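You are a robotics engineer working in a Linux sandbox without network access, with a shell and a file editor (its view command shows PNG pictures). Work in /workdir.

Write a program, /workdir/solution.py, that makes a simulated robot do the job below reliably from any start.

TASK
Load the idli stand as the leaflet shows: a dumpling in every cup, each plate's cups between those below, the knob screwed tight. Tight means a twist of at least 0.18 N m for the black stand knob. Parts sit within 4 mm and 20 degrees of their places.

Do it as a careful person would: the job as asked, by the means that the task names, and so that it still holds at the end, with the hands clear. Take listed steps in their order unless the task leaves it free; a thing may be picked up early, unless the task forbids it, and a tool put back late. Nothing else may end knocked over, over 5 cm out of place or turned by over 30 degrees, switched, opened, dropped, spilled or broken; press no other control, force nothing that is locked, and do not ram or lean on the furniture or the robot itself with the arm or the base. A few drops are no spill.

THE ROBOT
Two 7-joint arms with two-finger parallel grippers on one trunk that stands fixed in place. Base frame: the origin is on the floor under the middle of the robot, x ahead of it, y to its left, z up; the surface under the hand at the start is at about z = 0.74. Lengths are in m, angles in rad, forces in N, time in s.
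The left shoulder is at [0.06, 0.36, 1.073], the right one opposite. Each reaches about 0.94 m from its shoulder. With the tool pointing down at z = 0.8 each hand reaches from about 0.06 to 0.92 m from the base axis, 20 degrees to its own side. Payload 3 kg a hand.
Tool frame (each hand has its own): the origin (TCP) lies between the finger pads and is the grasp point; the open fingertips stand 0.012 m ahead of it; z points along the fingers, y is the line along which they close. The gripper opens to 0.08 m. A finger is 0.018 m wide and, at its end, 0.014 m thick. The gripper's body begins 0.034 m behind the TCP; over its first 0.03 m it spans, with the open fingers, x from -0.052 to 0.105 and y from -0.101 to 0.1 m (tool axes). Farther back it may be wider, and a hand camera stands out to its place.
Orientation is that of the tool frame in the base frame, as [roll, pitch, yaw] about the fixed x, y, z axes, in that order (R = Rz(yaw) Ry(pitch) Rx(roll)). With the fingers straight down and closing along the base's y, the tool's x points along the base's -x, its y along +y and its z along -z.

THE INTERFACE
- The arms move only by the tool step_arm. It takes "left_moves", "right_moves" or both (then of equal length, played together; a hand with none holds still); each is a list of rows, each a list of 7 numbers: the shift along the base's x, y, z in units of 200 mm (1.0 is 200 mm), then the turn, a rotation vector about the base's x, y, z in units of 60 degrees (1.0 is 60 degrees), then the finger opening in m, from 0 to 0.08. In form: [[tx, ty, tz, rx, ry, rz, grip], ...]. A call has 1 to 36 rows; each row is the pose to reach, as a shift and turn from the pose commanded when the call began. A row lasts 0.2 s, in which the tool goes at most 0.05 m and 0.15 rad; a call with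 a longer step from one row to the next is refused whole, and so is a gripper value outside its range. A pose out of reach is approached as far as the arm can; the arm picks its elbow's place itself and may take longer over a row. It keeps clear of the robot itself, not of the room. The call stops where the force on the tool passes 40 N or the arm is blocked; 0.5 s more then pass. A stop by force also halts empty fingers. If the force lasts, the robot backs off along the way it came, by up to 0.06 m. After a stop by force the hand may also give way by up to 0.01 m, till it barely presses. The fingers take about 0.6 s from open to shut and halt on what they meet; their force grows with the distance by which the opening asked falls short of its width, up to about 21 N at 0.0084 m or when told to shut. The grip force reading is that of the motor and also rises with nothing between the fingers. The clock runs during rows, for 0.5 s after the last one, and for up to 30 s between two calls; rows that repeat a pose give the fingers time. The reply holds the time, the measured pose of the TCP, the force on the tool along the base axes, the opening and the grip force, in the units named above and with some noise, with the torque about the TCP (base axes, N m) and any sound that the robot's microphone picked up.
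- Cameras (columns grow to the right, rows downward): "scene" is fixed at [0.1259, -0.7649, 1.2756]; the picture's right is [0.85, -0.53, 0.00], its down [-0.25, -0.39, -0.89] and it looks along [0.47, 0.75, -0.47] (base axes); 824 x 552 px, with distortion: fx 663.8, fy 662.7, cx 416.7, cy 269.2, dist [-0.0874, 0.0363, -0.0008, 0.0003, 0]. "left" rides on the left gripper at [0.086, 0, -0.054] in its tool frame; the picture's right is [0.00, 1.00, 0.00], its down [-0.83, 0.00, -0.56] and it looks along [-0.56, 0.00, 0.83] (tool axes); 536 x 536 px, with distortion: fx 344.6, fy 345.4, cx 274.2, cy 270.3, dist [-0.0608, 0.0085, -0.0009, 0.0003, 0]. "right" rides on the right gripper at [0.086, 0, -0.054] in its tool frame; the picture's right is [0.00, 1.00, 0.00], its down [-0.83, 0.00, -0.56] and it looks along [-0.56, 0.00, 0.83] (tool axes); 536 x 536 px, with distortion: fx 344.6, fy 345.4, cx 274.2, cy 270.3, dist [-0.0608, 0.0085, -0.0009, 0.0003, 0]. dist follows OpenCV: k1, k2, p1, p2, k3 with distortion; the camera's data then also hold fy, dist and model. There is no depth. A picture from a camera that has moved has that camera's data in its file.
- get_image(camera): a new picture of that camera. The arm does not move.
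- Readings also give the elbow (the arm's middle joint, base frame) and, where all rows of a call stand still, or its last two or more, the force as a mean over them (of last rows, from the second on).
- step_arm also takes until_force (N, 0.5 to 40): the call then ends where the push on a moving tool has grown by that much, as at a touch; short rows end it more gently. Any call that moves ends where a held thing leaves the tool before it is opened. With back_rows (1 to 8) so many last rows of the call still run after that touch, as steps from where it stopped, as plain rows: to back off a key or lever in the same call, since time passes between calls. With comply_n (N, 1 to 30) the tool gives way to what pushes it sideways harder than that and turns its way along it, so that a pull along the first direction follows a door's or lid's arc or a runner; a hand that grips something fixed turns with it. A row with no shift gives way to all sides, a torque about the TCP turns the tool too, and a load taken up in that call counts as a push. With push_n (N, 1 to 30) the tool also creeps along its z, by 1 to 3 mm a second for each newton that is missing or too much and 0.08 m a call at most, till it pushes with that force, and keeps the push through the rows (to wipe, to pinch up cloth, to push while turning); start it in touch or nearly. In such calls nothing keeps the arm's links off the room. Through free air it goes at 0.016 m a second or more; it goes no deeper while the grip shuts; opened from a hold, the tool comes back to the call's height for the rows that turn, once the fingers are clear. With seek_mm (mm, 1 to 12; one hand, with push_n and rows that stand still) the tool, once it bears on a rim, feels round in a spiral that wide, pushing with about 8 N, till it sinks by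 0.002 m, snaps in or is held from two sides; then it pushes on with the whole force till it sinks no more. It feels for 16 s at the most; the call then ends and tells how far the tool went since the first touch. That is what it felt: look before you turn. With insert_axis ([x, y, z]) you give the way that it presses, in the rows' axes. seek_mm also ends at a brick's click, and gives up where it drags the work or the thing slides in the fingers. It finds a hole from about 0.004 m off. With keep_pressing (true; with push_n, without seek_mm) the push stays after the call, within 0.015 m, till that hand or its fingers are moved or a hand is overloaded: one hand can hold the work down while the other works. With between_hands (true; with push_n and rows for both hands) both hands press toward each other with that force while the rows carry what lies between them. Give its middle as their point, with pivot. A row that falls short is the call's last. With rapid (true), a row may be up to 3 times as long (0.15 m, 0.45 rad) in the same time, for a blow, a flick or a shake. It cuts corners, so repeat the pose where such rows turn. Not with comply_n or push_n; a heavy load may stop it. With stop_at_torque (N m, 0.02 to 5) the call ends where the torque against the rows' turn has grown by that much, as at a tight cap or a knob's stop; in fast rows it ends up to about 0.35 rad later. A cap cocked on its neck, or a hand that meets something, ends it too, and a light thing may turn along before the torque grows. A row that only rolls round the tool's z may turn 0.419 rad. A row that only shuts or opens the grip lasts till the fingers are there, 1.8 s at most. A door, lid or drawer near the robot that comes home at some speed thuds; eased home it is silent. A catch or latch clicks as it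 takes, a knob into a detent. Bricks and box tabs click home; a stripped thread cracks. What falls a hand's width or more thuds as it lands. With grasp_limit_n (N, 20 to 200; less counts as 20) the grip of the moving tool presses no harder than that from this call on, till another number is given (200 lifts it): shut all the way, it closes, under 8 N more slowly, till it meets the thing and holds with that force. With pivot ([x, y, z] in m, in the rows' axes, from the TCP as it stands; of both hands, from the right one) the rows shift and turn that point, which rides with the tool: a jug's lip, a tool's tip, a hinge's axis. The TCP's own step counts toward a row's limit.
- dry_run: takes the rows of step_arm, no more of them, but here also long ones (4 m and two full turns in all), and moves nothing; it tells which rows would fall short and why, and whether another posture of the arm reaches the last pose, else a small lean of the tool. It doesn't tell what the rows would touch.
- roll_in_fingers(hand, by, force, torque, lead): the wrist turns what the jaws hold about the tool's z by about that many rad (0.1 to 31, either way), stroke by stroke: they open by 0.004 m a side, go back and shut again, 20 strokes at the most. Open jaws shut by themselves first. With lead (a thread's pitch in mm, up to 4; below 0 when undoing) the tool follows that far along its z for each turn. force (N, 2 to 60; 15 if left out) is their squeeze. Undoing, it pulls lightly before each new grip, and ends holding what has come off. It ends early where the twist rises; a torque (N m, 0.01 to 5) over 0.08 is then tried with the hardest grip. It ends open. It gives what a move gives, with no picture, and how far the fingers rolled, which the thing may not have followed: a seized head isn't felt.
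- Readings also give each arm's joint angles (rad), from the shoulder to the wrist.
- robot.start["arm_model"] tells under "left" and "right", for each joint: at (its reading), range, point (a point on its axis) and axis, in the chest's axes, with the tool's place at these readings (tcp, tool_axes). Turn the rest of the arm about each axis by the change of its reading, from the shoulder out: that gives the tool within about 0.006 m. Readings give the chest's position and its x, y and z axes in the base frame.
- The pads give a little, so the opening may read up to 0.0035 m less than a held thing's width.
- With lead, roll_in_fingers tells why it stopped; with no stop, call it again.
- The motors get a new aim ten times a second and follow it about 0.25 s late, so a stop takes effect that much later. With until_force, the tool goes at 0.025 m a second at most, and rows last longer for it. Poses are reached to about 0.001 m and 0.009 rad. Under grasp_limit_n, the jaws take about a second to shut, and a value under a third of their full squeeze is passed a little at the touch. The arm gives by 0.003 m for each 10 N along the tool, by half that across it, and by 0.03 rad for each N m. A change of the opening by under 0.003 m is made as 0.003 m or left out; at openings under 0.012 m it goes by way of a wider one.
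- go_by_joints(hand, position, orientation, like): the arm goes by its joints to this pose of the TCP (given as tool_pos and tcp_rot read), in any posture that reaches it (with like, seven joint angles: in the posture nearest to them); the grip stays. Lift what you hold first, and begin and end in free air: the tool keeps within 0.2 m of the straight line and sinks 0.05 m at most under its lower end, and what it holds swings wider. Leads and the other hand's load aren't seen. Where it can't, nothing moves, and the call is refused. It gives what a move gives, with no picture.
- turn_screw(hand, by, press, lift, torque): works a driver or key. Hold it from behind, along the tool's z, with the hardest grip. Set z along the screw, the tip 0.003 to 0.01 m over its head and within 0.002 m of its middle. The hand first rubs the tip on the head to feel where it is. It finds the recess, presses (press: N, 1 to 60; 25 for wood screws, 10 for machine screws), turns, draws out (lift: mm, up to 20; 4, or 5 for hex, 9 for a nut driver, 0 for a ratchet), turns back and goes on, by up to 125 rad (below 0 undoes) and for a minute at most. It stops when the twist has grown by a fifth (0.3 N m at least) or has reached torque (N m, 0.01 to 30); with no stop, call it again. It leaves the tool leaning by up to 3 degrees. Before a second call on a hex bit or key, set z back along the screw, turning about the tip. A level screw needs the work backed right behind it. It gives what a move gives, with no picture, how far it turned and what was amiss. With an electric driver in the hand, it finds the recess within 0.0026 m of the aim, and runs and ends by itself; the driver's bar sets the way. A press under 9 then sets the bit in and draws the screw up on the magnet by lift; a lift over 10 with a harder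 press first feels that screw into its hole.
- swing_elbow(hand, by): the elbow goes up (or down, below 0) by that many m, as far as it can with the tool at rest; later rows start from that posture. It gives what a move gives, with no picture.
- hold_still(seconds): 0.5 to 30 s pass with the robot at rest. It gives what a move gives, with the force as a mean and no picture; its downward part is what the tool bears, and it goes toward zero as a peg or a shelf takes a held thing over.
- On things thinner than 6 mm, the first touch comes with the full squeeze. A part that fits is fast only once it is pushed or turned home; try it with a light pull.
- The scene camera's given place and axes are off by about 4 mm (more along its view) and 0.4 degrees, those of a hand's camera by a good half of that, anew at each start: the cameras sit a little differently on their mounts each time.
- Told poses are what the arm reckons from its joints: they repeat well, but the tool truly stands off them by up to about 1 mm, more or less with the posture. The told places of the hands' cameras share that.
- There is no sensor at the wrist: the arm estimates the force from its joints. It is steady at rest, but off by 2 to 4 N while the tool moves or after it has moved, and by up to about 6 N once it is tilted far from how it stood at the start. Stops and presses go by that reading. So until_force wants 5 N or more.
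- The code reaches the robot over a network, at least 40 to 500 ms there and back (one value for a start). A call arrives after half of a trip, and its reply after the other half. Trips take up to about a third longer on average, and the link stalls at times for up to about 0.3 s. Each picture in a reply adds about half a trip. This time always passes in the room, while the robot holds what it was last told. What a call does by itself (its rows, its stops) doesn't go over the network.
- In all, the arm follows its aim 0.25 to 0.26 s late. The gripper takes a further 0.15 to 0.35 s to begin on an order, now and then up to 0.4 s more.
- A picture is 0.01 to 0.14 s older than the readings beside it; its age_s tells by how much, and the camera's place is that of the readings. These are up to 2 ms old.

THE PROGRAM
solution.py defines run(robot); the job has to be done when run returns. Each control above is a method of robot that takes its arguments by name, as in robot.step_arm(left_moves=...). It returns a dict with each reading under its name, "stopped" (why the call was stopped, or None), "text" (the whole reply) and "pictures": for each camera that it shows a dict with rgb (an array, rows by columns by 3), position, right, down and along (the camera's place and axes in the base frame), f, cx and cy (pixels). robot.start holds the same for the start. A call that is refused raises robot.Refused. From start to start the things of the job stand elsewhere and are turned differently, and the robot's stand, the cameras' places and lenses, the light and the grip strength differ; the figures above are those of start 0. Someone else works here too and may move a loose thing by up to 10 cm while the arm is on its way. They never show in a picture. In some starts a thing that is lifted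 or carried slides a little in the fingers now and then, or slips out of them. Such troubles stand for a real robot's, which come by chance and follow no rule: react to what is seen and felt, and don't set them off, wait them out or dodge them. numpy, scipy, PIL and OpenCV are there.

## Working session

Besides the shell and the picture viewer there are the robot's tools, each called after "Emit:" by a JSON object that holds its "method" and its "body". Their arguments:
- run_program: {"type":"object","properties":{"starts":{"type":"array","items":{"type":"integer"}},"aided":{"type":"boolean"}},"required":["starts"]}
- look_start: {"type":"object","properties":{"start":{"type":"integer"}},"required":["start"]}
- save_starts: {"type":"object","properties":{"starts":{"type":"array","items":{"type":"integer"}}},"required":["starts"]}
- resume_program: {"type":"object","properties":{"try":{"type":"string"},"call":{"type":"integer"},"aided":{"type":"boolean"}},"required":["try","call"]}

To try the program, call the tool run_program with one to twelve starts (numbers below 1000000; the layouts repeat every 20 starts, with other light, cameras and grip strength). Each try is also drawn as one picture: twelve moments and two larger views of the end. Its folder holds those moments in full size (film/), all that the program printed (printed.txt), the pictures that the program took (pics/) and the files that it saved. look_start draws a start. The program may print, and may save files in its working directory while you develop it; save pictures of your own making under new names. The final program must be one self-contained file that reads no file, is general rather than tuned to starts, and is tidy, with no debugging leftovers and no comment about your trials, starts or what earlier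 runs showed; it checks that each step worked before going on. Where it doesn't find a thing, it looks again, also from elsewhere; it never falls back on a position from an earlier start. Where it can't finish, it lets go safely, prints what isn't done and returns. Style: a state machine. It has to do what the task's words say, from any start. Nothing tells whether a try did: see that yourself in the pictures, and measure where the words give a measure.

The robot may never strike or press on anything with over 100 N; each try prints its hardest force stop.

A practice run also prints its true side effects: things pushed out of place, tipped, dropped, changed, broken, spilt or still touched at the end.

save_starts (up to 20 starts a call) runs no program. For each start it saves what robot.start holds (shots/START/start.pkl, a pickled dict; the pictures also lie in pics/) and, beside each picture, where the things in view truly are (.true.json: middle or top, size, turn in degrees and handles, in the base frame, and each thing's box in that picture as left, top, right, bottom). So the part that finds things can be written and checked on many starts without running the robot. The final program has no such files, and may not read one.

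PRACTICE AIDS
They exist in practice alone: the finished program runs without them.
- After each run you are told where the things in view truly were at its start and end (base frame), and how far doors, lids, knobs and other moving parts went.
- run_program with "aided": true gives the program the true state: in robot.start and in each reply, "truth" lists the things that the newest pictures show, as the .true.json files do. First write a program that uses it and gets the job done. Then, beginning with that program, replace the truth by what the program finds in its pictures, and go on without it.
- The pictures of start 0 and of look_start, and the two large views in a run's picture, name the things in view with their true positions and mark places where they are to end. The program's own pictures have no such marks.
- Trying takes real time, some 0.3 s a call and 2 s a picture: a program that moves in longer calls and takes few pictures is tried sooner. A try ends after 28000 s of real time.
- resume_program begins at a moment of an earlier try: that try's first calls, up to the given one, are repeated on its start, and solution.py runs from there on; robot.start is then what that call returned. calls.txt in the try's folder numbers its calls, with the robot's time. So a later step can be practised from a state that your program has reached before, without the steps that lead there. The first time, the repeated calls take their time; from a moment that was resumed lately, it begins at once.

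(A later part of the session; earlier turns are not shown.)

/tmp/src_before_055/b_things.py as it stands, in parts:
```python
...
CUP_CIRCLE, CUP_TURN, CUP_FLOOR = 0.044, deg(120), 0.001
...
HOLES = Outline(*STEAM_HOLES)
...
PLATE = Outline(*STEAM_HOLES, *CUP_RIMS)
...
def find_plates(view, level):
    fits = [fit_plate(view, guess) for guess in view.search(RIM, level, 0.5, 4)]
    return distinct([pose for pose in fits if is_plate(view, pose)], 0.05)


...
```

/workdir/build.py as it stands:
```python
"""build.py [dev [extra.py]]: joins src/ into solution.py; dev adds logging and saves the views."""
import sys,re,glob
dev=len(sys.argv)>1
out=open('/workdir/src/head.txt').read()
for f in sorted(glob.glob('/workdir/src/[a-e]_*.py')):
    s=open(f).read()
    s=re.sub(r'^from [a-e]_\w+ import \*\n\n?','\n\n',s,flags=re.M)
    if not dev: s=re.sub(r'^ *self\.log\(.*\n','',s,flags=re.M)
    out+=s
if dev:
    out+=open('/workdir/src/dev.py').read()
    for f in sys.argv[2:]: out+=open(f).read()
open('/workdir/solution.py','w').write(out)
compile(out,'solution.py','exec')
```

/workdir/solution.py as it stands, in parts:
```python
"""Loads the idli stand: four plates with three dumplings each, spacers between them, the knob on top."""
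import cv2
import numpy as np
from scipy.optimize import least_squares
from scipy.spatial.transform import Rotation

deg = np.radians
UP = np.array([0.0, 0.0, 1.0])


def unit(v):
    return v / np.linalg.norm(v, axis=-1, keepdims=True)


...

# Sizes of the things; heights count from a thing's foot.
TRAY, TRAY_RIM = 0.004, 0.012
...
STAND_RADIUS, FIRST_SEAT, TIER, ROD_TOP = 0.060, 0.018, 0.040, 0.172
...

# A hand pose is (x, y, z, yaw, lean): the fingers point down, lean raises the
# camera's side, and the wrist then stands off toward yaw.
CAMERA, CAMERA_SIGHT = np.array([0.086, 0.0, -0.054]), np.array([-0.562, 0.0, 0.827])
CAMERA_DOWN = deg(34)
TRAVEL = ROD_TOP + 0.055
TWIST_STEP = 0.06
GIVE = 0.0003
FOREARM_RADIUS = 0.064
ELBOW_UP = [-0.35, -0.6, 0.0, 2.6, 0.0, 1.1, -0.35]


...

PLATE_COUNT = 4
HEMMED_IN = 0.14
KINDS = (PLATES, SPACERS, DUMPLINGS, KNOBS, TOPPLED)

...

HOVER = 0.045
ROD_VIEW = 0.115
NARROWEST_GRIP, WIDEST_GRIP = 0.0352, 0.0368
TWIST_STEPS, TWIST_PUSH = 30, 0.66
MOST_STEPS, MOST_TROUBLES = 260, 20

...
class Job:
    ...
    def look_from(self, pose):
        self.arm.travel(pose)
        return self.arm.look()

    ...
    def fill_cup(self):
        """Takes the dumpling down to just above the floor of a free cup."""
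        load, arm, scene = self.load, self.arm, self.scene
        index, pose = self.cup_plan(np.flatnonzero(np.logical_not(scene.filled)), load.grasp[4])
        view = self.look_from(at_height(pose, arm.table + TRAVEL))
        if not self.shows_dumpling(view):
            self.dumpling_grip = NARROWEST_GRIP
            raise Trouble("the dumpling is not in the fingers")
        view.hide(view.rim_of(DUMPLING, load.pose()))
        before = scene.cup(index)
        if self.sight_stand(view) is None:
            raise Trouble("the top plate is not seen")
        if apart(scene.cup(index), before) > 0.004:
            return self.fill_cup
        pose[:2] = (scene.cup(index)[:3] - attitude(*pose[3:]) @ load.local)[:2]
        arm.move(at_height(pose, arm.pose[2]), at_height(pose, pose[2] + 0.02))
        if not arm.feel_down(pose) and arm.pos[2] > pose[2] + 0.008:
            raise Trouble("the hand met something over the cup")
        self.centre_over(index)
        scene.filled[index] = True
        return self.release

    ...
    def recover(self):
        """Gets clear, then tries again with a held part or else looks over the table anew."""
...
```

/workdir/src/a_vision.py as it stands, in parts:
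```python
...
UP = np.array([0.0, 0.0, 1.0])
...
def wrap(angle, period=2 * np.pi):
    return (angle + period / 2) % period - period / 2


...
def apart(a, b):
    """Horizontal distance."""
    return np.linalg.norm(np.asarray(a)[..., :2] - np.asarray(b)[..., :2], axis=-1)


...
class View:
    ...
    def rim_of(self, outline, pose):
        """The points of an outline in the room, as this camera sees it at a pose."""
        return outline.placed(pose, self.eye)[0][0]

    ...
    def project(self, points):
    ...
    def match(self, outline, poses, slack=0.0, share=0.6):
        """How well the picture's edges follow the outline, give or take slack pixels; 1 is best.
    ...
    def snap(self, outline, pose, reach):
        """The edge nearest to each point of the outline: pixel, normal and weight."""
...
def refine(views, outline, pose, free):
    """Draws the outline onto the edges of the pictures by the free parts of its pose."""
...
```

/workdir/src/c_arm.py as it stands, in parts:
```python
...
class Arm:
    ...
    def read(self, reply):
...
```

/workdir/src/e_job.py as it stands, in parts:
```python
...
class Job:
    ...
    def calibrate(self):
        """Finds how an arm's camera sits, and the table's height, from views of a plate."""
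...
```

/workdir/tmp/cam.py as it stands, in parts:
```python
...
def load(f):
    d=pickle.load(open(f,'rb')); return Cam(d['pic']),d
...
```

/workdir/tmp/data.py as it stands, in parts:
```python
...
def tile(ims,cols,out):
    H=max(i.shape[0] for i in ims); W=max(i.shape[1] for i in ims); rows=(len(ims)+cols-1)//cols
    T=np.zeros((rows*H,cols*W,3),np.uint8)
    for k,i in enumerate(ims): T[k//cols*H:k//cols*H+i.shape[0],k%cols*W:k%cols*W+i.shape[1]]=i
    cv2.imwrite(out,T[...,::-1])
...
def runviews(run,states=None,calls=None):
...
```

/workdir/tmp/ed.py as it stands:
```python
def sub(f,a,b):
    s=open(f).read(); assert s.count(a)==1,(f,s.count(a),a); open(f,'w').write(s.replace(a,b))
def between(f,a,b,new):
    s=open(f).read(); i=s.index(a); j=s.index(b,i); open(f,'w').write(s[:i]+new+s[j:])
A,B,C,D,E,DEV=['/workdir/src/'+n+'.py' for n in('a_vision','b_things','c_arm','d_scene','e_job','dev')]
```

```bash
cd /workdir && python - <<'EOF'
import sys,re; sys.path.insert(0,'tmp')
from ed import *
open('/workdir/src/head.txt','w').write('''"""Loads the idli stand: four plates with three dumplings each, spacers between them, the knob on top.

Things are found by fitting their outlines to the hand cameras' pictures. The job is a state machine:

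    start > calibrate > survey > inspect > approach > grip, and then for a
        dumpling:         fill_cup > release > inspect
        plate or spacer:  sight > thread > release > inspect
        knob:             sight > screw_on > inspect > tighten > inspect > finish

Inspect may call for turn_plate or straighten, a toppled spacer goes by way of
stand_up, and any step that fails leads to recover.
"""
''')
sub(A,'''UP = np.array([0.0, 0.0, 1.0])

''','''UP = np.array([0.0, 0.0, 1.0])


# ---------------------------------------------------------------- Geometry and pictures
''')
sub(B,'''# Sizes of the things; heights''','''# ---------------------------------------------------------------- The things and how they look

# Sizes of the things; heights''')
sub(C,'''# A hand pose is''','''# ---------------------------------------------------------------- The arms

# A hand pose is''')
sub(C,'''CAMERA_DOWN = deg(34)
TRAVEL = ROD_TOP + 0.055
TWIST_STEP = 0.06
GIVE = 0.0003
FOREARM_RADIUS = 0.064
ELBOW_UP = [-0.35, -0.6, 0.0, 2.6, 0.0, 1.1, -0.35]
''','''TRAVEL = ROD_TOP + 0.055  # the height over the table at which a hand and its load clear the rod
TWIST_STEP = 0.06
GIVE = 0.0003  # how far the arm gives for each newton along the tool
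FOREARM_RADIUS = 0.064
ELBOW_UP = [-0.35, -0.6, 0.0, 2.6, 0.0, 1.1, -0.35]
''')
sub(D,'''PLATE_COUNT = 4
HEMMED_IN = 0.14
''','''# ---------------------------------------------------------------- The map of the table

PLATE_COUNT = 4
HEMMED_IN = 0.14  # nearer to the rod than this, a tall stack leaves the hand no room
''')
sub(E,'''HOVER = 0.045
ROD_VIEW = 0.115
NARROWEST_GRIP, WIDEST_GRIP = 0.0352, 0.0368
TWIST_STEPS, TWIST_PUSH = 30, 0.66
''','''# ---------------------------------------------------------------- The job

HOVER = 0.045  # how far above a grasp the hand takes its close look
ROD_VIEW = 0.115  # how far from the rod a leaning hand sees it past its load
NARROWEST_GRIP, WIDEST_GRIP = 0.0352, 0.0368  # the openings at which the fingers take a dumpling
TWIST_STEPS = 30
TWIST_PUSH = 0.66  # the push on the knob, as a share of the fingers' squeeze
''')
sub(E,'''        load, arm, scene = self.load, self.arm, self.scene
        view = self.look_from(self.rod_route''','''        load, scene = self.load, self.scene
        view = self.look_from(self.rod_route''')
EOF
python build.py && sed -n 1,30p solution.py && sed -n 870,1440p solution.py
```

```text
"""Loads the idli stand: four plates with three dumplings each, spacers between them, the knob on top.

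Things are found by fitting their outlines to the hand cameras' pictures. The job is a state machine:

    start > calibrate > survey > inspect > approach > grip, and then for a
        dumpling:         fill_cup > release > inspect
        plate or spacer:  sight > thread > release > inspect
        knob:             sight > screw_on > inspect > tighten > inspect > finish

Inspect may call for turn_plate or straighten, a toppled spacer goes by way of
stand_up, and any step that fails leads to recover.
"""
import cv2
import numpy as np
from scipy.optimize import least_squares
from scipy.spatial.transform import Rotation

deg = np.radians
UP = np.array([0.0, 0.0, 1.0])


# ---------------------------------------------------------------- Geometry and pictures

def unit(v):
    return v / np.linalg.norm(v, axis=-1, keepdims=True)


def wrap(angle, period=2 * np.pi):
    return (angle + period / 2) % period - period / 2

        balls = balls[apart(balls, pose) < 0.3]
        local = ((balls[:, :3] - pose[:3]) @ axes)[:, None]
        outside = np.maximum(np.maximum(boxes[:, 0] - local, local - boxes[:, 1]), 0)
        to_hand = np.linalg.norm(outside, axis=2).min(1)
        to_arm = np.linalg.norm(balls[:, None, :3] - arm.forearm_spots(pose), axis=2).min(1) - FOREARM_RADIUS
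        slope = unit(np.array([1.0, 0.0, -0.45]))
        reach = np.maximum(boxes[:, 0] * (slope @ axes), boxes[:, 1] * (slope @ axes)).sum(1).max()
        to_back = slope @ ((self.back, 0, arm.table) - pose[:3]) - reach
        return min(np.min(np.minimum(to_hand, to_arm) - balls[:, 3], initial=1.0), to_back)


# ---------------------------------------------------------------- The job

HOVER = 0.045  # how far above a grasp the hand takes its close look
ROD_VIEW = 0.115  # how far from the rod a leaning hand sees it past its load
NARROWEST_GRIP, WIDEST_GRIP = 0.0352, 0.0368  # the openings at which the fingers take a dumpling
TWIST_STEPS = 30
TWIST_PUSH = 0.66  # the push on the knob, as a share of the fingers' squeeze
MOST_STEPS, MOST_TROUBLES = 260, 20


def crowding(clearance):
    return np.inf if clearance < 0.001 else max(0.014 - clearance, 0) / 0.003


def is_tight(twists):
    """The moments are noisy, so a short run of them has to lie well over 0.18 N m, a long one a little."""
    runs = ((5, 0.29), (8, 0.25), (16, 0.21))
    return any(len(twists) >= count and np.mean(twists[-count:]) > least for count, least in runs)


class Load:
    """A part that an arm is to take, or holds."""

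    def __init__(self, kind, arm, source, grasp, end_yaw):
        self.kind, self.arm, self.source, self.grasp, self.end_yaw = kind, arm, source, grasp, end_yaw
        self.local = None
        self.tries = 0

    def pose(self):
        """Where the held part is now, were it set upright about the middle of its outline."""
        lift = self.kind.outline.lift
        point = self.arm.point(self.local + lift * attitude(0, self.grasp[4])[2]) - lift * UP
        return upright(*point, self.source[3] + self.arm.pose[3] - self.grasp[3])


class Job:
    """The state machine: each state is a method that returns the next one."""

    def __init__(self, robot):
        self.robot = robot
        self.arms = [Arm(robot, "left"), Arm(robot, "right")]
        self.scene = Scene()
        self.uncalibrated = list(self.arms)
        self.load = None
        self.placed = None
        self.askew = None
        self.failed_grasps = []
        self.dumpling_grip = NARROWEST_GRIP
        self.knob_tight = False

    def run(self):
        state, steps, troubles = self.start, 0, 0
        while state:
            steps += 1
            if steps > MOST_STEPS or troubles > MOST_TROUBLES:
                state = self.finish
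            try:
                state = state()
            except Exception as trouble:
                print(f"{state.__name__}: {trouble}")
                troubles += 1
                state = None if state == self.finish else self.recover

    # Looking

    def use(self, arm):
        """Gives the table to this arm."""
        if arm is not self.arm or arm.has_drifted():
            self.arm.park()
            self.arm = arm
        if self.scene.stand is not None:
            self.scene.stand[2] = arm.table

    def look_from(self, pose):
        self.arm.travel(pose)
        return self.arm.look()

    def overviews(self):
        """Pictures from above that cover this arm's side of the table."""
        arm = self.arm
        for x, y in ((0.48, 0.42), (0.63, 0.42), (0.63, 0.12), (0.48, 0.12)):
            yield self.look_from(arm.peer((x, arm.sign * y, arm.table), 0.4, deg(24), arm.sign * deg([0, 15, 30])))

    def sight_stand(self, view):
        """Finds the stand, by its top plate once it has one. Gives that plate's or the stand's pose."""
        scene, table = self.scene, self.arm.table
        if scene.plates:
            guesses = [scene.top_plate(), *view.search(RIM, scene.top_plate()[2], 0.45, 4)]
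            fits = (fit_plate(view, guess) for guess in guesses if apart(guess, scene.stand) < 0.125)
            pose = next((fit for fit in fits if is_plate(view, fit) and abs(fit[2] - guesses[0][2]) < 0.007), None)
        else:
            fits = [settle([view], BASE, guess, 0.004) for guess in view.search(FOOT, table, 0.45, 8)]
            fits = [fit for fit in fits if scene.in_bounds(fit) and view.match(BASE, fit)[0] > 0.55]
            pose = max(fits, key=lambda fit: view.match(BASE, fit)[0], default=None)
        if pose is not None:
            scene.stand = upright(*pose[:2], table)
            if scene.plates:
                scene.top_yaw += wrap(pose[3] - scene.top_yaw, CUP_TURN)
        return pose

    def stand_views(self):
        """Slanted pictures of the stand from its three sides, so that the rod falls between two cups."""
        scene, arm = self.scene, self.arm
        yaws = [yaw for yaw in arm.yaws() if abs(wrap(yaw - scene.top_yaw, CUP_TURN)) > deg(48)]
        while yaws:
            point = np.r_[scene.stand[:2], scene.seat(max(scene.plates - 1, 0)) + PLATE_FACE]
            pose = arm.peer(point, 0.29, deg(8), yaws)
            if np.isfinite(arm.strain(pose)):
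                yield self.look_from(pose)
            yaws = [yaw for yaw in yaws if abs(wrap(yaw - pose[3])) > deg(40)]

    def sight_rod(self, view, far):
        """Fits the rod's tip near where the stand is thought to be."""
        poses = lattice(self.scene.stand, x=(far, 0.0004), y=(far, 0.0004))
        scores = (view.match(TIP, poses) + view.match(ROD, poses)) / 2 - (apart(poses, self.scene.stand) / 0.007) ** 2
        return refine([view], ROD, poses[scores.argmax()], [0, 1])

    def sight_load(self, view):
        """Measures how a plate or spacer has slid and turned in the fingers."""
        load, arm, outline = self.load, self.arm, self.load.kind.outline
        guess, spans, free = load.pose(), dict(x=(0.002, 0.001), y=(0.002, 0.001), z=(0.008, 0.001)), [0, 1, 2]
        if load.kind is PLATES:
            spans["yaw"], free = (deg(16), deg(1)), [0, 1, 2, 3, 4, 5]
        pose = refine([view], outline, best_of([view], outline, lattice(guess - upright(0, 0, 0.004), **spans)), free)
        if view.match(outline, pose)[0] > 0.42:
            load.local = (pose[:3] - arm.pos) @ arm.axes
            load.source[3] += pose[3] - guess[3]

    def shows_dumpling(self, view):
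        """Whether a dumpling is seen between the fingers."""
        pose = settle([view], DUMPLING, self.load.pose(), 0.004)
        return dumpling_likeness(view, pose) > 0.2

    def askew_dumpling(self, view, plate):
        """A cup whose dumpling lies too far off its middle, with that offset, if there is one."""
        for index, offset in self.scene.offsets_in_cups(view, plate).items():
            if np.linalg.norm(offset) > 0.0036 and len(self.failures_at(self.scene.cup(index))) < 3:
                return index, offset
        return None

    # Planning

    def wanted(self):
        """The kind of part that the leaflet calls for next, if any."""
        scene = self.scene
        if scene.plates == scene.caps:
            return PLATES if scene.plates < PLATE_COUNT else None
        if not all(scene.filled):
            return DUMPLINGS
        if scene.plates == PLATE_COUNT:
            return KNOBS
        return TOPPLED if scene.loose[TOPPLED] else SPACERS

    def next_task(self):
        return self.approach if self.wanted() else self.finish if self.knob_tight else self.tighten

    def failures_at(self, place):
        return [grasp for grasp in self.failed_grasps if apart(grasp, place) < 0.02]

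    def rod_route(self, yaw, lean):
        """The poses from which to see the rod and to go down it."""
        stand = self.scene.stand
        over = hand_pose(stand[:3] + TRAVEL * UP, yaw, lean)
        view = over + np.r_[(ROD_VIEW if lean > deg(20) else 0.04) * heading(yaw), 0, 0]
        return view, over, at_height(over, self.scene.seat(self.scene.caps) + 0.04)

    def cup_plan(self, cups, best_lean):
        """The cup and the hand pose of the easiest way to set a dumpling into one of these cups."""
        scene, arm, options = self.scene, self.arm, []
        for index in cups:
            cup, balls = scene.cup(index), scene.obstacles()
            balls = balls[(balls[:, 2] > cup[2] + 0.007) & (apart(balls, cup) > 0.001)]
            for pose in (hand_pose(cup[:3] + 0.0265 * UP, yaw, lean) for lean in DUMPLINGS.leans for yaw in arm.yaws()):
                cost = arm.strain(pose, at_height(pose, arm.table + TRAVEL)) + ((pose[4] - best_lean) / deg(20)) ** 2
                if np.isfinite(cost):
                    options.append((cost + crowding(scene.clearance(arm, pose, 0.048, balls)), index, pose))
        cost, index, pose = min(options, key=lambda option: option[0], default=(np.inf, None, None))
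        if not np.isfinite(cost):
            raise Trouble("no cup can be reached")
        return index, pose

    def grasp_plan(self, kind, arm, source):
        """The cost and the plan of the easiest way for an arm to bring a part to the rod."""
        scene, balls, options = self.scene, self.scene.obstacles(skip=source), []
        for rank, lean in enumerate(kind.leans):
            at_rod = {}
            if kind in (SPACERS, KNOBS):
                at_rod = {yaw: arm.strain(*self.rod_route(yaw, lean)) for yaw in arm.yaws()}
            for yaw in arm.yaws():
                if kind is TOPPLED and abs(wrap(yaw - source[3], np.pi)) > deg(2.6):
                    continue
                grasp = hand_pose(source[:3] + kind.grip_height * UP, yaw, lean)
                cost = arm.strain(grasp, at_height(grasp, arm.table + TRAVEL))
                if not np.isfinite(cost):
                    continue
                cost += crowding(scene.clearance(arm, grasp, kind.opening, balls))
                cost += 3 * sum(abs(wrap(yaw - failed[3], np.pi)) < deg(42) for failed in self.failures_at(source))
                if kind is PLATES:
                    turn = wrap(scene.next_yaw() - source[3], CUP_TURN)
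                    ends = [yaw + turn + n * CUP_TURN for n in (-1, 0, 1)]
                    ends = {end: arm.strain(*self.rod_route(end, lean)) for end in ends}
                else:
                    ends = at_rod or {yaw: 0.0}
                end = min(ends, key=lambda end: ends[end] + 0.15 * abs(end - yaw))
                cost += ends[end] + 0.15 * abs(end - yaw) + (0.3 * rank if kind is DUMPLINGS else 3.5 * bool(rank))
                options.append((cost, Load(kind, arm, source, grasp, end)))
        return min(options, key=lambda option: option[0], default=(np.inf, None))

    def choose(self, kind):
        """The part to take next: those near the stand come first, before the growing stack hems them in."""
        scene = self.scene

        def side(pose):
            return self.arms[0 if pose[1] > scene.stand[1] else 1]

        def order(pose):
            distance = apart(pose, scene.stand)
            strayed = kind is DUMPLINGS and pose[2] < self.arm.table + TRAY / 2 and distance > HEMMED_IN
            return strayed, distance + 0.02 * (side(pose) is not self.arm)

        options = []
        for pose in sorted(scene.loose[kind], key=order):
            arms = self.arms if abs(pose[1] - scene.stand[1]) < 0.15 else [side(pose)]
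            plans = {arm: self.grasp_plan(kind, arm, pose) for arm in arms}
            options.append(plans[min(arms, key=lambda arm: plans[arm][0] + 0.5 * (arm is not self.arm))])
            if options[-1][0] < (np.inf if kind is not PLATES and apart(pose, scene.stand) < HEMMED_IN else 3.0):
                return options[-1][1]
        cost, load = min(options, key=lambda option: option[0], default=(np.inf, None))
        if not np.isfinite(cost):
            raise Trouble(f"no {kind.name} is seen where it can be gripped")
        return load

    # States

    def start(self):
        self.arms[1].park()
        return self.calibrate

    def calibrate(self):
        """Finds how an arm's camera sits, and the table's height, from views of a plate."""
        self.use(self.uncalibrated[0])
        arm = self.arm
        plates = next(filter(None, (find_plates(view, arm.table + TRAY) for view in self.overviews())), None)
        if not plates:
            raise Trouble("no plate is seen")
        plate = min(plates, key=lambda pose: apart(pose, arm.shoulder))
        views, poses = [], []
        for distance, yaw, lean in ((0.28, 0, 34), (0.19, 50, 34), (0.19, -90, 34), (0.19, -20, 34), (0.2, -20, 5)):
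            arm.move(arm.peer(plate[:3] + PLATE_FACE * UP, distance, deg(lean), [arm.sign * deg(yaw)]))
            views.append(arm.look())
            plate = min(find_plates(views[-1], plate[2]), key=lambda pose: apart(pose, plate), default=None)
            if plate is None:
                raise Trouble("the plate is no longer in sight")
            poses.append(plate)
        mount, plate, misfit = calibrate(views, poses)
        if misfit > 1.2:
            raise Trouble("the views of the plate disagree")
        arm.mount, arm.table = mount, plate[2] - TRAY
        self.uncalibrated.pop(0)
        return self.calibrate if self.uncalibrated else self.survey

    def survey(self):
        """Maps the whole table."""
        scene, stand_seen = self.scene, False
        scene.tray_spots = scene.tray_spots[:0]
        for arm in sorted(self.arms, key=lambda arm: arm is not self.arm):
            self.use(arm)
            for view in self.overviews():
                stand_seen = stand_seen or self.sight_stand(view) is not None
                scene.note_trays(view, arm.table)
                scene.note(view, arm.table)
        if not stand_seen:
            raise Trouble("the stand is not seen")
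        if scene.back is None:
            scene.set_back()
        return self.inspect

    def inspect(self):
        """Checks on the stand itself what has been done; where it is not as expected, all its views decide."""
        scene, expected, readings = self.scene, self.scene.top_load(), []
        placed, self.placed = self.placed, None
        for view in self.stand_views():
            plate = self.sight_stand(view)
            if plate is None:
                continue
            scene.note(view, self.arm.table)
            if not scene.plates:
                return self.approach
            if placed is PLATES and scene.plates > 1 and abs(scene.stagger_error()) > deg(7):
                return self.turn_plate
            readings.append(scene.read_top(view))
            if readings[-1] == expected:
                self.askew = self.askew_dumpling(view, plate) if placed is DUMPLINGS else None
                return self.straighten if self.askew else self.next_task()
        if readings:
            *scene.filled, capped = (np.mean(readings, 0) + 0.01 * np.array(expected) > 0.5).tolist()
            scene.caps = scene.plates - 1 + capped
            return self.next_task() if scene.top_load() == expected else self.survey
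        if placed is PLATES:
            scene.plates -= 1
            scene.filled = [scene.plates > 0] * 3
        raise Trouble("the stand is not as expected")

    def approach(self):
        """Goes over the next part and looks at it again from close by."""
        scene, kind = self.scene, self.wanted()
        load, count = self.choose(kind), len(scene.loose[kind])
        arm = load.arm
        self.use(arm)
        arm.opening = kind.opening
        view = self.look_from(at_height(load.grasp, load.grasp[2] + HOVER))
        scene.note(view, arm.table)
        seen = scene.nearest(kind, load.source, 0.008)
        if seen is None and len(scene.loose[kind]) >= count:
            return self.approach
        if seen is None or (seen is load.source and not kind.is_there(view, seen)):
            scene.forget(kind, load.source)
            self.failed_grasps.append(load.grasp)
            raise Trouble(f"the {kind.name} is not where it was")
        if kind is TOPPLED:
            load.grasp[3] += wrap(seen[3] - load.grasp[3], np.pi)
        load.source, load.grasp = seen, hand_pose(seen[:3] + kind.grip_height * UP, *load.grasp[3:])
        if scene.clearance(arm, load.grasp, kind.opening, scene.obstacles(skip=seen)) < 0.001:
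            return self.approach
        self.load = load
        return self.grip

    def reach(self, pose, kind):
        """Lowers the open fingers round a part on the rod."""
        arm = self.arm
        arm.opening = kind.opening
        arm.travel(at_height(pose, arm.table + TRAVEL))
        if not arm.feel_down(pose):
            raise Trouble(f"the fingers met something on the way down to the {kind.name}")

    def close_on(self, kind):
        arm = self.arm
        arm.close_firmly()
        if not kind.width - 0.0045 < arm.gap < kind.width + 0.002:
            raise Trouble(f"the fingers did not close on the {kind.name}")

    def grip(self):
        """Takes the part and lifts it; a dumpling that sits too tight is tried again, wider and from another side."""
        load, arm, kind = self.load, self.arm, self.load.kind
        arm.move(at_height(load.grasp, load.grasp[2] + 0.028))
        if kind is DUMPLINGS:
            if not arm.wedge_onto(load.grasp, self.dumpling_grip, 9 if self.failures_at(load.source) else 8):
                self.failed_grasps.append(load.grasp)
                self.dumpling_grip = min(self.dumpling_grip + 0.0004, WIDEST_GRIP)
                self.let_go()
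                return self.approach
        elif arm.feel_down(load.grasp):
            self.close_on(kind)
        else:
            raise Trouble(f"the fingers met something on the way down to the {kind.name}")
        load.local = (load.source[:3] - arm.pos) @ arm.axes * (1, 0, 1)
        self.scene.forget(kind, load.source)
        arm.rise()
        return self.delivery()

    def delivery(self):
        """The state that deals with the held part."""
        return {DUMPLINGS: self.fill_cup, TOPPLED: self.stand_up}.get(self.load.kind, self.sight)

    def stand_up(self):
        """Tips a toppled spacer nearly upright on a free spot, where it falls onto its end."""
        arm, scene = self.arm, self.scene
        balls, source = scene.obstacles(), self.load.source
        spots = sorted(scene.free_spots(source), key=lambda spot: apart(spot, source))[:12]
        poses = [hand_pose(spot[:3] + 0.0175 * UP, yaw, deg(-25)) for spot in spots for yaw in arm.yaws()[::3]]
        costs = [arm.strain(pose, at_height(pose, arm.table + TRAVEL))
                 + crowding(scene.clearance(arm, pose, TOPPLED.opening, balls)) for pose in poses]
        if not np.isfinite(min(costs, default=np.inf)):
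            raise Trouble("there is no room to stand the spacer up")
        pose = poses[np.argmin(costs)]
        arm.travel(at_height(pose, pose[2] + 0.02))
        arm.feel_down(pose)
        self.let_go()
        return self.survey

    def fill_cup(self):
        """Takes the dumpling down to just above the floor of a free cup."""
        load, arm, scene = self.load, self.arm, self.scene
        index, pose = self.cup_plan(np.flatnonzero(np.logical_not(scene.filled)), load.grasp[4])
        view = self.look_from(at_height(pose, arm.table + TRAVEL))
        if not self.shows_dumpling(view):
            self.dumpling_grip = NARROWEST_GRIP
            raise Trouble("the dumpling is not in the fingers")
        view.hide(view.rim_of(DUMPLING, load.pose()))
        before = scene.cup(index)
        if self.sight_stand(view) is None:
            raise Trouble("the top plate is not seen")
        if apart(scene.cup(index), before) > 0.004:
            return self.fill_cup
        pose[:2] = (scene.cup(index)[:3] - attitude(*pose[3:]) @ load.local)[:2]
        arm.move(at_height(pose, arm.pose[2]), at_height(pose, pose[2] + 0.02))
        if not arm.feel_down(pose) and arm.pos[2] > pose[2] + 0.008:
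            raise Trouble("the hand met something over the cup")
        self.centre_over(index)
        scene.filled[index] = True
        return self.release

    def centre_over(self, index):
        """Brings the held dumpling over the very middle of a cup, going by a picture of both from close by."""
        load, arm, scene = self.load, self.arm, self.scene
        view, along = arm.look(), heading(arm.pose[3])
        foot = load.local + np.clip(dumpling_offset(view, load.pose()) @ along, -0.003, 0.003) * along @ arm.axes
        view.hide(view.rim_of(DUMPLING, load.pose()))
        if scene.refit_top(view):
            for _ in range(3):
                if apart(arm.point(foot), scene.cup(index)) > 0.0007:
                    arm.move(at_height(arm.steer(foot, scene.cup(index)[:3]), arm.pose[2]))

    def straighten(self):
        """Takes a dumpling that lies off the middle of its cup by its top, and sets it right."""
        arm, (index, offset) = self.arm, self.askew
        pose = self.cup_plan([index], DUMPLINGS.leans[0])[1]
        grasp = pose + np.r_[offset, 0, 0]
        self.failed_grasps.append(grasp)
        arm.opening = DUMPLINGS.opening
        arm.travel(at_height(grasp, grasp[2] + 0.024))
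        arm.wedge_onto(grasp, NARROWEST_GRIP, 6)
        height = arm.pose[2] + 0.003
        arm.move(at_height(grasp, height), at_height(pose, height))
        self.let_go()
        self.placed = DUMPLINGS
        return self.inspect

    def sight(self):
        """Looks at the rod past the held part."""
        load, scene = self.load, self.scene
        view = self.look_from(self.rod_route(load.end_yaw, load.grasp[4])[0])
        if load.kind is not KNOBS:
            self.sight_load(view)
        if load.kind is PLATES:
            view.hide(load.pose()[:3] + arc(PLATE_RADIUS + 0.002, PLATE_FACE, 48)[:, :3])
        before = scene.stand
        plate_seen = scene.plates > 0 and self.sight_stand(view) is not None
        if apart(scene.stand, before) > 0.01:
            return self.sight
        rod = self.sight_rod(view, 0.002 if plate_seen else 0.005)
        if not (plate_seen or scene.glimpses_top(view) or max(view.match(TIP, rod), view.match(SHAFT, rod)) > 0.48):
            raise Trouble("the rod is not seen")
        if load.kind is PLATES:
            load.end_yaw += wrap(scene.next_yaw() - load.pose()[3], CUP_TURN)
        scene.stand = rod
        return self.screw_on if load.kind is KNOBS else self.thread

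    def poke(self, mouth, aim):
        """Lowers a bore's mouth onto a point; tells how far it sank below that."""
        arm = self.arm
        for height in (0.007, 0.003):
            arm.move(arm.steer(mouth, aim + height * UP))
        arm.feel_down(arm.steer(mouth, aim - 0.01 * UP))
        return aim[2] - arm.point(mouth)[2]

    def find_rod(self, mouth, depth):
        """Feels for the rod's tip with a bore, until that sinks by depth or clearly deeper than beside the rod."""
        load, arm = self.load, self.arm
        tip = self.scene.stand[:3] + ROD_TOP * UP
        arm.move(hand_pose(np.r_[tip[:2], arm.point(mouth)[2]], load.end_yaw, load.grasp[4], mouth))
        aims, felt = [tip, *(tip + 0.002 * heading(deg(np.arange(0, 360, 60))))], []
        for _ in range(len(aims)):
            aim = aims.pop(0)
            sunk = self.poke(mouth, aim)
            if sunk > depth or any(sunk > other + 0.003 for other, _ in felt):
                return
            aims = [place for other, place in felt if other > sunk + 0.003][-1:] + aims
            felt.append((sunk, aim))
            arm.move(at_height(arm.pose, arm.pose[2] + 0.006))
        raise Trouble(f"the {load.kind.name} does not go onto the rod")

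    def thread(self):
        """Slips a plate or spacer over the rod and takes it down as far as the hand can go."""
        load, arm, scene = self.load, self.arm, self.scene
        lean = load.grasp[4]
        self.find_rod(load.local + (HUB_FOOT if load.kind is PLATES else 0.0) * attitude(0, lean)[2], 0.006)
        seat = scene.seat(scene.plates) if load.kind is PLATES else scene.cap()[2]
        lowest = scene.stand[2] + ROD_TOP - (0.093 if lean > deg(20) else 0.03)
        pose = at_height(arm.pose, max(arm.pose[2] + seat + 0.0015 - load.pose()[2], lowest))
        arm.feel_down(pose)
        if load.kind is PLATES:
            scene.due_yaw, scene.top_yaw = scene.next_yaw(), load.pose()[3]
            scene.plates, scene.filled = scene.plates + 1, [False] * 3
        else:
            scene.caps += 1
        return self.release

    def let_go(self):
        """Opens the fingers, if they are closed, and takes the hand straight up."""
        arm = self.arm
        arm.loosen()
        self.load = None
        arm.rise()
        arm.opening = 0.08

    def release(self):
        self.placed = self.load.kind
        self.let_go()
        return self.inspect

    def turn_plate(self):
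        """Turns the top plate by its hub until its cups lie between those below."""
        arm, scene = self.arm, self.scene
        plate, turn = scene.top_plate(), (0, 0, 0, scene.stagger_error(), 0)
        poses = [hand_pose(plate[:3] + PLATES.grip_height * UP, yaw, PLATES.leans[0]) for yaw in arm.yaws()]
        start = min(poses, key=lambda pose: arm.strain(pose, pose - turn, at_height(pose, arm.table + TRAVEL)))
        self.reach(start, PLATES)
        self.close_on(PLATES)
        self.sight_stand(arm.look())
        arm.move(arm.pose - (0, 0, 0, scene.stagger_error(), 0))
        self.let_go()
        self.placed = PLATES
        return self.inspect

    def screw_on(self):
        """Sets the knob on the rod and spins it down to the top plate."""
        self.find_rod(self.load.local, 0.0015)
        self.load, self.scene.caps = None, PLATE_COUNT
        self.arm.run_down(self.scene.cap()[2] + 0.0315)
        return self.inspect

    def grip_knob(self):
        """Closes on the knob on the rod; gives the moment felt in a turn with the fingers still open."""
        arm, point = self.arm, self.scene.cap()[:3] + 0.029 * UP
        poses = [hand_pose(point, yaw, 0.0) for yaw in arm.yaws()]
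        start = min(poses, key=lambda pose: arm.strain(pose, pose - (0, 0, 0, TWIST_STEPS * TWIST_STEP, 0)))
        self.reach(start, KNOBS)
        idle = [arm.twist() for _ in range(TWIST_STEPS)]
        arm.move(start)
        self.close_on(KNOBS)
        return np.mean(idle)

    def tighten(self):
        """Turns the knob tight, pressing down so that the stand does not turn along."""
        arm, twists = self.arm, []
        idle = self.grip_knob()
        push, lowest = TWIST_PUSH * min(arm.squeeze, 24), arm.pos[2] - 0.0045
        arm.play([arm.pose] * 10, push_n=push)
        while not is_tight(twists) and len(twists) < TWIST_STEPS and arm.pos[2] > lowest:
            twists.append(arm.twist(push_n=push) - idle)
        arm.move(at_height(arm.pose, arm.pose[2] + GIVE * push))
        arm.loosen()
        arm.aim = arm.pos, arm.axes
        self.knob_tight = is_tight(twists)
        if self.knob_tight:
            return self.inspect
        if np.mean(twists[-12:]) < 0.08:
            arm.run_down(self.scene.cap()[2] + 0.0315)
        raise Trouble("the knob is not tight yet")

    def put_back(self):
        """Sets the held part down where it came from."""
        arm, grasp = self.arm, self.load.grasp
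        arm.travel(at_height(grasp, grasp[2] + HOVER))
        arm.feel_down(grasp)
        self.let_go()
        return self.survey
```

```bash
cd /workdir/tmp && cat > t64.py <<'EOF'
from t40 import *
import glob,re
for run in sorted(glob.glob('/workdir/runs/0[345]*_*')):
    try: D=pickle.load(open(run+'/dev.pkl','rb'))
    except Exception: continue
    if not D['views'] or D['views'][0]['call']>10: continue
    last=None; o=[]
    for i,v in enumerate(D['views']):
        sc=v['scene']['scene']
        if sc['stand'] is None: continue
        if last is not None and apart(last,sc['stand'])>0.02: o.append((D['views'][i-1]['call'],D['views'][i-1]['state'],sc['plates'],round(float(apart(last,sc['stand'])),3)))
        last=sc['stand']
    L=open(run+'/log.txt').read().splitlines()
    m=[l.split()[0]+' '+l.split()[2] for l in L if re.match(r' *\d+ approach .* None$',l)]
    k=[l.split()[2] for l in L if re.match(r' *\d+ rod ',l)][-1:]
    print(run.split('/')[-1],o,m,k)
EOF
python t64.py; grep -h "approach spacer" ../runs/053_start44/log.txt
```

```text
030_start4 [] [] ['False']
030_start6 [] [] ['False']
036_start10 [] ['717 dumpling'] ['False']
036_start11 [] [] ['True']
036_start4 [] ['129 spacer', '246 spacer', '269 spacer', '292 spacer', '315 spacer'] ['True']
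036_start6 [] [] ['True']
041_start10 [] [] ['True']
041_start12 [] ['125 spacer'] ['True']
041_start13 [] [] ['True']
041_start14 [] [] ['True']
041_start15 [] [] ['True']
041_start16 [] [] ['True']
042_start17 [] [] ['True']
042_start18 [] [] ['True']
042_start19 [] [] ['True']
042_start20 [] [] ['True']
042_start21 [] [] ['True']
042_start22 [] [] ['True']
042_start23 [] [] ['True']
042_start24 [] [] ['True']
042_start25 [] ['274 plate', '277 plate'] ['True']
042_start26 [] [] ['True']
046_start16 [] ['320 dumpling'] ['True']
046_start17 [] ['154 spacer', '158 spacer', '284 dumpling', '517 spacer'] ['True']
046_start21 [] [] ['True']
048_start101 [] [] ['True']
048_start102 [] [] ['True']
048_start103 [] ['432 spacer'] ['False']
048_start104 [] [] ['True']
048_start117 [] ['198 dumpling'] ['True']
048_start119 [] [] ['True']
049_start105 [] [] []
049_start106 [] [] []
049_start107 [(47, 'inspect', 0, 0.058)] [] []
049_start108 [] ['51 knob'] []
050_start103 [] ['209 dumpling', '386 spacer'] ['True']
050_start27 [] [] ['True']
050_start28 [] [] ['True']
050_start29 [] [] ['True']
050_start30 [] [] ['True']
050_start31 [] [] ['True']
050_start32 [] [] ['True']
050_start33 [] [] ['True']
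050_start34 [] [] ['True']
050_start35 [] ['153 spacer', '336 dumpling'] ['True']
050_start36 [] ['312 dumpling'] ['True']
050_start38 [] [] ['True']
053_start103 [] ['318 spacer'] ['True']
053_start27 [] [] ['True']
053_start40 [] [] ['True']
053_start41 [] [] ['True']
053_start42 [] ['286 spacer', '289 spacer'] ['True']
053_start43 [] [] ['True']
053_start44 [] [] ['True']
053_start45 [] [] ['True']
053_start46 [(47, 'inspect', 0, 0.057)] [] ['True']
053_start47 [] ['237 plate', '259 dumpling', '287 dumpling', '343 spacer', '539 dumpling', '568 dumpling'] ['True']
053_start48 [(47, 'inspect', 0, 0.066)] [] ['True']
053_start49 [] ['274 spacer'] ['True']
 201 approach spacer left [0.385 0.254 0.74 0] [-125 38] -115 [-2.63 0.155 0.886 0]
 342 approach spacer left [0.335 0.394 0.744 0] [-80 38] -80 [-2.98 2.03 0.886 0]
 372 approach spacer right [0.327 -0.0516 0.744 0] [-40 38] -40 [0.934 -1.72 0 0]
 494 approach spacer left [0.32 0.392 0.744 0] [-35 38] -45 [-1.65 2.29 0.886 0]
```

```bash
cd /workdir && grep -h "calib" runs/053_*/log.txt | cut -c1-120; grep "approach\| rod \|poke\| load " runs/053_start47/log.txt | cut -c1-150
```

```text
  13 calib left [0.929 -1.6 -1.51 -4.16 -1.79 0.161] 0.7437 0.304
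  27 calib right [1.72 -0.157 -8.01 -0.945 -4.68 0.581] 0.7439 0.2304
  13 calib left [1.92 0.172 1.2 0.393 -1.6 -2.46] 0.7442 0.2233
  27 calib right [1.07 -0.733 -5.13 -0.905 2.96 -1.3] 0.7446 0.2796
  13 calib left [-0.167 0.438 -4.63 1.03 -0.135 0.203] 0.7437 0.2094
  27 calib right [1.95 4.04 -4.63 0.103 -1.43 -1.34] 0.7436 0.2642
  13 calib left [-0.13 1.69 3.73 -2.37 -4.08 4.92] 0.7441 0.3424
  27 calib right [0.237 1.08 -6.79 -1.66 -6.61 0.854] 0.744 0.2246
  13 calib left [-2.62 -1.24 -3.95 5.64 -3.38 0.675] 0.7441 0.3667
  27 calib right [0.487 -0.55 -1.15 0.332 -3.51 0.417] 0.7435 0.2323
  13 calib left [1.21 -0.628 -2.58 0.445 0.499 0.442] 0.7435 0.3832
  27 calib right [2.98 -1.01 -4.74 0.096 -1.16 2.68] 0.7439 0.3101
  13 calib left [-0.182 2.25 -5.91 -10 2.04 -0.753] 0.7448 0.3296
  27 calib right [-0.269 -0.0777 -5.95 0.902 -6.73 2.36] 0.7439 0.3291
  13 calib left [-1.02 0.926 -4.1 3.23 -1.14 -0.336] 0.7438 0.435
  27 calib right [-0.216 1.3 -3.92 -1.04 -0.817 -0.0406] 0.7432 0.2924
  13 calib left [0.353 -0.355 -3.23 8.43 0.0439 0.36] 0.7443 0.4169
  27 calib right [-0.879 2.39 -0.91 -0.822 -2.04 -0.979] 0.744 0.3391
  13 calib left [0.717 2.74 4.24 -5.42 -6.51 14.2] 0.7426 0.4631
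  27 calib right [6.46 -1.04 -2.15 -3.55 16.8 -38.1] 0.7432 0.3926
  13 calib left [-0.693 2.92 0.0197 -0.368 0.244 -2.79] 0.744 0.272
  27 calib right [-1.36 -1.1 -4.04 1.42 -0.345 7.24] 0.7437 0.3159
  13 calib left [-2.38 0.0209 -0.516 -1.64 -8.88 3.14] 0.7432 0.9449
  27 calib right [1.18 1.67 -4.56 -0.476 -4.34 7.42] 0.7431 0.3894
  50 approach plate left [0.432 0.433 0.741 -0.0168] [15 38] 15.96 [3.89 2.18 2.01 -0.321]
  57 load plate [0.734 0.177 -0.801] [-4.46 -0.0393 0.385] [0.735]
  57 rod False [0 0] [-1.1 -2.16] [0.539] [0.791]
  61 poke [0.0616 -0.13 -10.1] [-0.3, 1.0, 0.2]
  70 approach dumpling left [0.478 0.237 0.743 0] [-35 12] -35 [3.27 -1.02 0 0]
  97 approach dumpling left [0.554 0.236 0.743 0] [-35 12] -35 [2.39 -2.72 0 0]
 111 approach dumpling left [0.556 0.233 0.743 0] [35 12] 35 [0.491 0.309 0 0]
 138 approach dumpling right [0.531 -0.0938 0.743 0] [45 12] 45 [-2.94 2.4 0.577 0]
 166 approach spacer left [0.623 0.147 0.739 0] [-100 38] -100 [0.947 -2.56 0 0]
 192 approach spacer right [0.368 -0.177 0.743 0] [-40 38] -40 [3.4 -0.993 0 0]
 199 load spacer [0.153 0.545 -0.945] [0 0 0] [0.764]
 199 rod True [-2.38 2.18] [1.67 1.59] [0.503] [0.779]
 204 poke [0.115 0.448 0.838] [1.8, -0.4, -0.4]
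 209 poke [0.633 -0.071 0.744] [1.4, 0.3, 1.1]
 214 poke [0.145 -0.29 0.645] [2.5, -1.5, 0.7]
 219 poke [0.985 -0.234 0.642] [1.4, -1.2, 1.0]
 224 poke [-0.203 0.212 0.642] [1.4, -1.1, 0.0]
 228 poke [0.0919 -0.0698 -9.75] [1.3, 0.8, -0.3]
 237 approach plate right [0.591 -0.293 0.742 0.859] [-40 38] -32.06 None
 240 approach plate right [0.596 -0.284 0.744 0.861] [-40 38] -32.16 [-0.222 0.765 0.691 0.0393]
 247 load plate [-0.746 -0.18 -0.341] [-0.0857 0.262 1.11] [0.695]
 247 rod False [0 0] [-0.999 -2.36] [0.323] [0.373]
 251 poke [0.142 0.0192 -10.5] [-0.3, -0.8, -1.0]
 259 approach dumpling right [0.445 -0.101 0.743 0] [40 12] 40 None
 262 approach dumpling right [0.453 -0.1 0.743 0] [40 12] 40 [-0.365 0.125 0 0]
 287 approach dumpling right [0.596 -0.0908 0.743 0] [80 12] 80 None
 290 approach dumpling right [0.602 -0.0838 0.743 0] [85 12] 85 [0.0525 0.0792 0 0]
 315 approach dumpling right [0.531 -0.16 0.743 0] [25 12] 25 [5.1 -2.76 0 0]
 341   ! approach go_by_joints None [] []
 343 approach spacer left [0.403 0.31 0.743 0] [-85 38] -85 None
 347 approach spacer left [0.393 0.307 0.743 0] [-85 38] -85 [0.152 0.149 0 0]
 354 load spacer [-0.249 0.887 -0.291] [0 0 0] [0.756]
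 354 rod True [1.04 1.68] [-0.756 0.944] [0.323] [0.849]
 359 poke [-0.118 0.594 -10.2] [2.0, -3.0, 0.2]
 368 approach plate left [0.608 0.43 0.741 0.506] [90 38] 60.48 [0.542 0.295 3.14 0.301]
 375 load plate [-0.267 -0.0219 -0.126] [-4.73 0.0196 0.103] [0.847]
 375 rod False [0 0] [-0.812 -1.68] [0.266] [0.737]
 380 poke [0.0351 0.345 -1.3] [0.4, 3.8, -1.6]
 385 poke [-0.454 0.667 -0.902] [-1.2, 2.3, 0.7]
 389 poke [-0.269 -0.0654 -9.8] [-1.2, 2.1, 2.0]
 397 approach dumpling left [0.628 0.235 0.743 0] [35 12] 35 [2.93 -2.65 0 0]
 423 approach dumpling left [0.479 0.307 0.743 0] [-5 12] -5 [3.82 -0.451 0 0]
 448 approach dumpling left [0.559 0.305 0.743 0] [-5 12] -5 [-1.02 -1.43 0 0]
 474 approach spacer left [0.622 0.148 0.739 0] [-10 10] -10 [2.45 -2.65 0 0]
 481 load spacer [1.35 0.19 -2.23] [0 0 0] [0.758]
 481 rod True [-0.83 -0.853] [0.962 0.294] [0.608] [0.418]
 485 poke [-0.17 0.651 -9.87] [-2.5, 1.6, 1.5]
 494 approach plate right [0.42 -0.296 0.746 0.33] [80 38] 119.8 [3.64 -4.8 -2.51 7.46]
 501 load plate [-0.147 -0.408 -1.17] [-1.35 0.744 -0.568] [0.758]
 501 rod True [-2.08 0.29] [-0.853 -1.45] [0.432] [0.886]
 506 poke [-0.082 0.403 -9.33] [3.4, 2.4, 2.1]
 514 approach dumpling right [0.454 -0.169 0.743 0] [25 12] 25 [7.2 -0.537 0 0]
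 539 approach dumpling right [0.601 -0.161 0.743 0] [20 12] 20 None
 542 approach dumpling right [0.61 -0.154 0.743 0] [20 12] 20 [-0.751 0.803 0 0]
 568 approach dumpling left [0.639 0.296 0.743 0] [-5 12] -5 None
 571 approach dumpling left [0.633 0.302 0.743 0] [-5 12] -5 [0 -0.361 0 0]
 598 approach knob right [0.385 -0.109 0.743 0] [40 0] 40 [-0.713 4.61 0.577 0]
 605 rod True [-3.12 2.44] [1.87 1.27] [0.455] [0.17]
 610 poke [1.03 0.037 -1.2] [3.2, -2.1, 3.8]
 615 poke [1.12 0.551 -4.1] [-1.1, -1.9, 1.5]
```

```bash
cd /workdir/tmp && cat > t65.py <<'EOF'
from t40 import *
import sys
run=sys.argv[1]; ims=[]
V=list(runviews(run,states=['calibrate']))
for side in ('left','right'):
    vs=[v for v in V if v.d['side']==side]
    plates=find_plates(vs[-6],0.744); plate=min(plates,key=lambda p:apart(p,(0.06,0.36 if side=='left' else -0.36)))
    poses=[]
    for v in vs[-5:]:
        plate=min(find_plates(v,plate[2]),key=lambda p:apart(p,plate)); poses.append(plate)
        h=refine([v],HOLES,plate,[0,1,2,3]); sn=v.snap(HOLES,h,2.0)
        print(side,(plate[:3]*1e3).round(1),np.degrees(wrap(plate[3],CUP_TURN)).round(2),v.match(PLATE,plate).round(2),v.match(HOLES,plate).round(2),(h[:3]*1e3).round(1),np.degrees(wrap(h[3],CUP_TURN)).round(2),v.match(HOLES,h).round(2),sn[2].mean().round(2),'age',v.picture.get('age_s'))
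        im=np.ascontiguousarray(v.picture['rgb']); 
        for u in v.project(v.rim_of(PLATE,plate)): im[int(round(u[1])),int(round(u[0]))]=(255,0,255)
        c=v.project(plate[:3]+0.012*UP).astype(int); ims.append(im[max(c[1]-160,0):c[1]+160,max(c[0]-160,0):c[0]+160])
    m,p,w=calibrate(vs[-5:],poses); print((m*1e3).round(1),p.round(4),w)
tile(ims,5,'o.png')
EOF
python t65.py 053_start47; python t65.py 053_start49 | cut -c1-200;  python t65.py 053_start47 >/dev/null
```

```text
left [433.3 432.5 746.3] -1.83 [0.73] [0.86] [433.3 432.5 745.9] -1.8 [0.87] 0.85 age 0.089
left [434.8 432.6 747.6] -1.85 [0.78] [0.93] [434.8 432.6 747.1] -1.86 [0.94] 0.92 age 0.079
left [432.6 436.8 747.1] -1.79 [0.78] [0.93] [432.6 436.8 746.7] -1.79 [0.94] 0.92 age 0.093
left [432.  433.5 747.6] -1.85 [0.79] [0.93] [431.9 433.5 747.2] -1.85 [0.94] 0.93 age 0.093
left [430.4 434.5 745.8] -1.84 [0.83] [0.9] [430.5 434.5 745.4] -1.85 [0.91] 0.89 age 0.084
[ 0.7  2.7  4.2 -5.4 -6.5 14.2] [ 0.4344  0.435   0.7426 -0.0174  0.      0.    ] 0.46305597916556146
right [ 424.7 -302.9  740.5] 21.38 [0.88] [0.87] [ 424.7 -302.9  740.1] 21.38 [0.88] 0.87 age 0.084
right [ 421.3 -304.8  741.6] 21.33 [0.83] [0.93] [ 421.3 -304.9  741. ] 21.33 [0.94] 0.93 age 0.074
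right [ 425.3 -299.4  741.5] 21.23 [0.9] [0.93] [ 425.3 -299.4  741. ] 21.24 [0.94] 0.93 age 0.078
right [ 425.6 -303.8  741.6] 21.39 [0.9] [0.93] [ 425.6 -303.8  741. ] 21.4 [0.94] 0.93 age 0.094
right [ 426.1 -303.6  742.4] 21.32 [0.82] [0.91] [ 426.1 -303.6  742.2] 21.31 [0.91] 0.9 age 0.075
[  6.5  -1.   -2.2  -3.6  16.8 -38.1] [ 0.4225 -0.3014  0.7432  0.3334  0.      0.    ] 0.3926337733961571
left [461.7 430.  742.1] -0.39 [0.77] [0.88] [461.7 430.  741.7] -0.39 [0.88] 0.87 age 0.03
left [461.  430.9 743.7] -0.31 [0.82] [0.93] [461.  430.9 743.1] -0.34 [0.94] 0.92 age 0.044
left [461.8 429.9 743.1] -0.35 [0.81] [0.93] [461.8 429.9 742.6] -0.38 [0.94] 0.93 age 0.049
left [461.7 430.5 743.1] -0.39 [0.81] [0.93] [461.7 430.5 742.6] -0.41 [0.94] 0.93 age 0.048
left [462.1 431.6 743.5] -0.33 [0.84] [0.9] [462.2 431.5 743.2] -0.34 [0.91] 0.89 age 0.033
[-2.4  0.  -0.5 -1.6 -8.9  3.1] [ 0.4613  0.4303  0.7432 -0.0035  0.      0.    ] 0.9449101805259439
right [ 467.7 -288.4  738.2] 14.84 [0.9] [0.89] [ 467.6 -288.5  737.5] 14.83 [0.89] 0.88 age 0.042
right [ 466.6 -286.1  739.2] 14.83 [0.87] [0.93] [ 466.6 -286.1  738.6] 14.8 [0.95] 0.94 age 0.026
right [ 471.1 -287.6  739.1] 14.82 [0.92] [0.94] [ 471.1 -287.6  738.6] 14.81 [0.95] 0.94 age 0.048
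right [ 468.3 -288.2  739.4] 14.83 [0.93] [0.94] [ 468.2 -288.2  738.8] 14.83 [0.95] 0.94 age 0.037
right [ 470.9 -287.9  738.2] 14.77 [0.88] [0.92] [ 471.  -287.9  737.9] 14.78 [0.92] 0.92 age 0.052
[ 1.2  1.7 -4.6 -0.5 -4.3  7.4] [ 0.4691 -0.286   0.7431  0.2663  0.      0.    ] 0.3893962796352478
```

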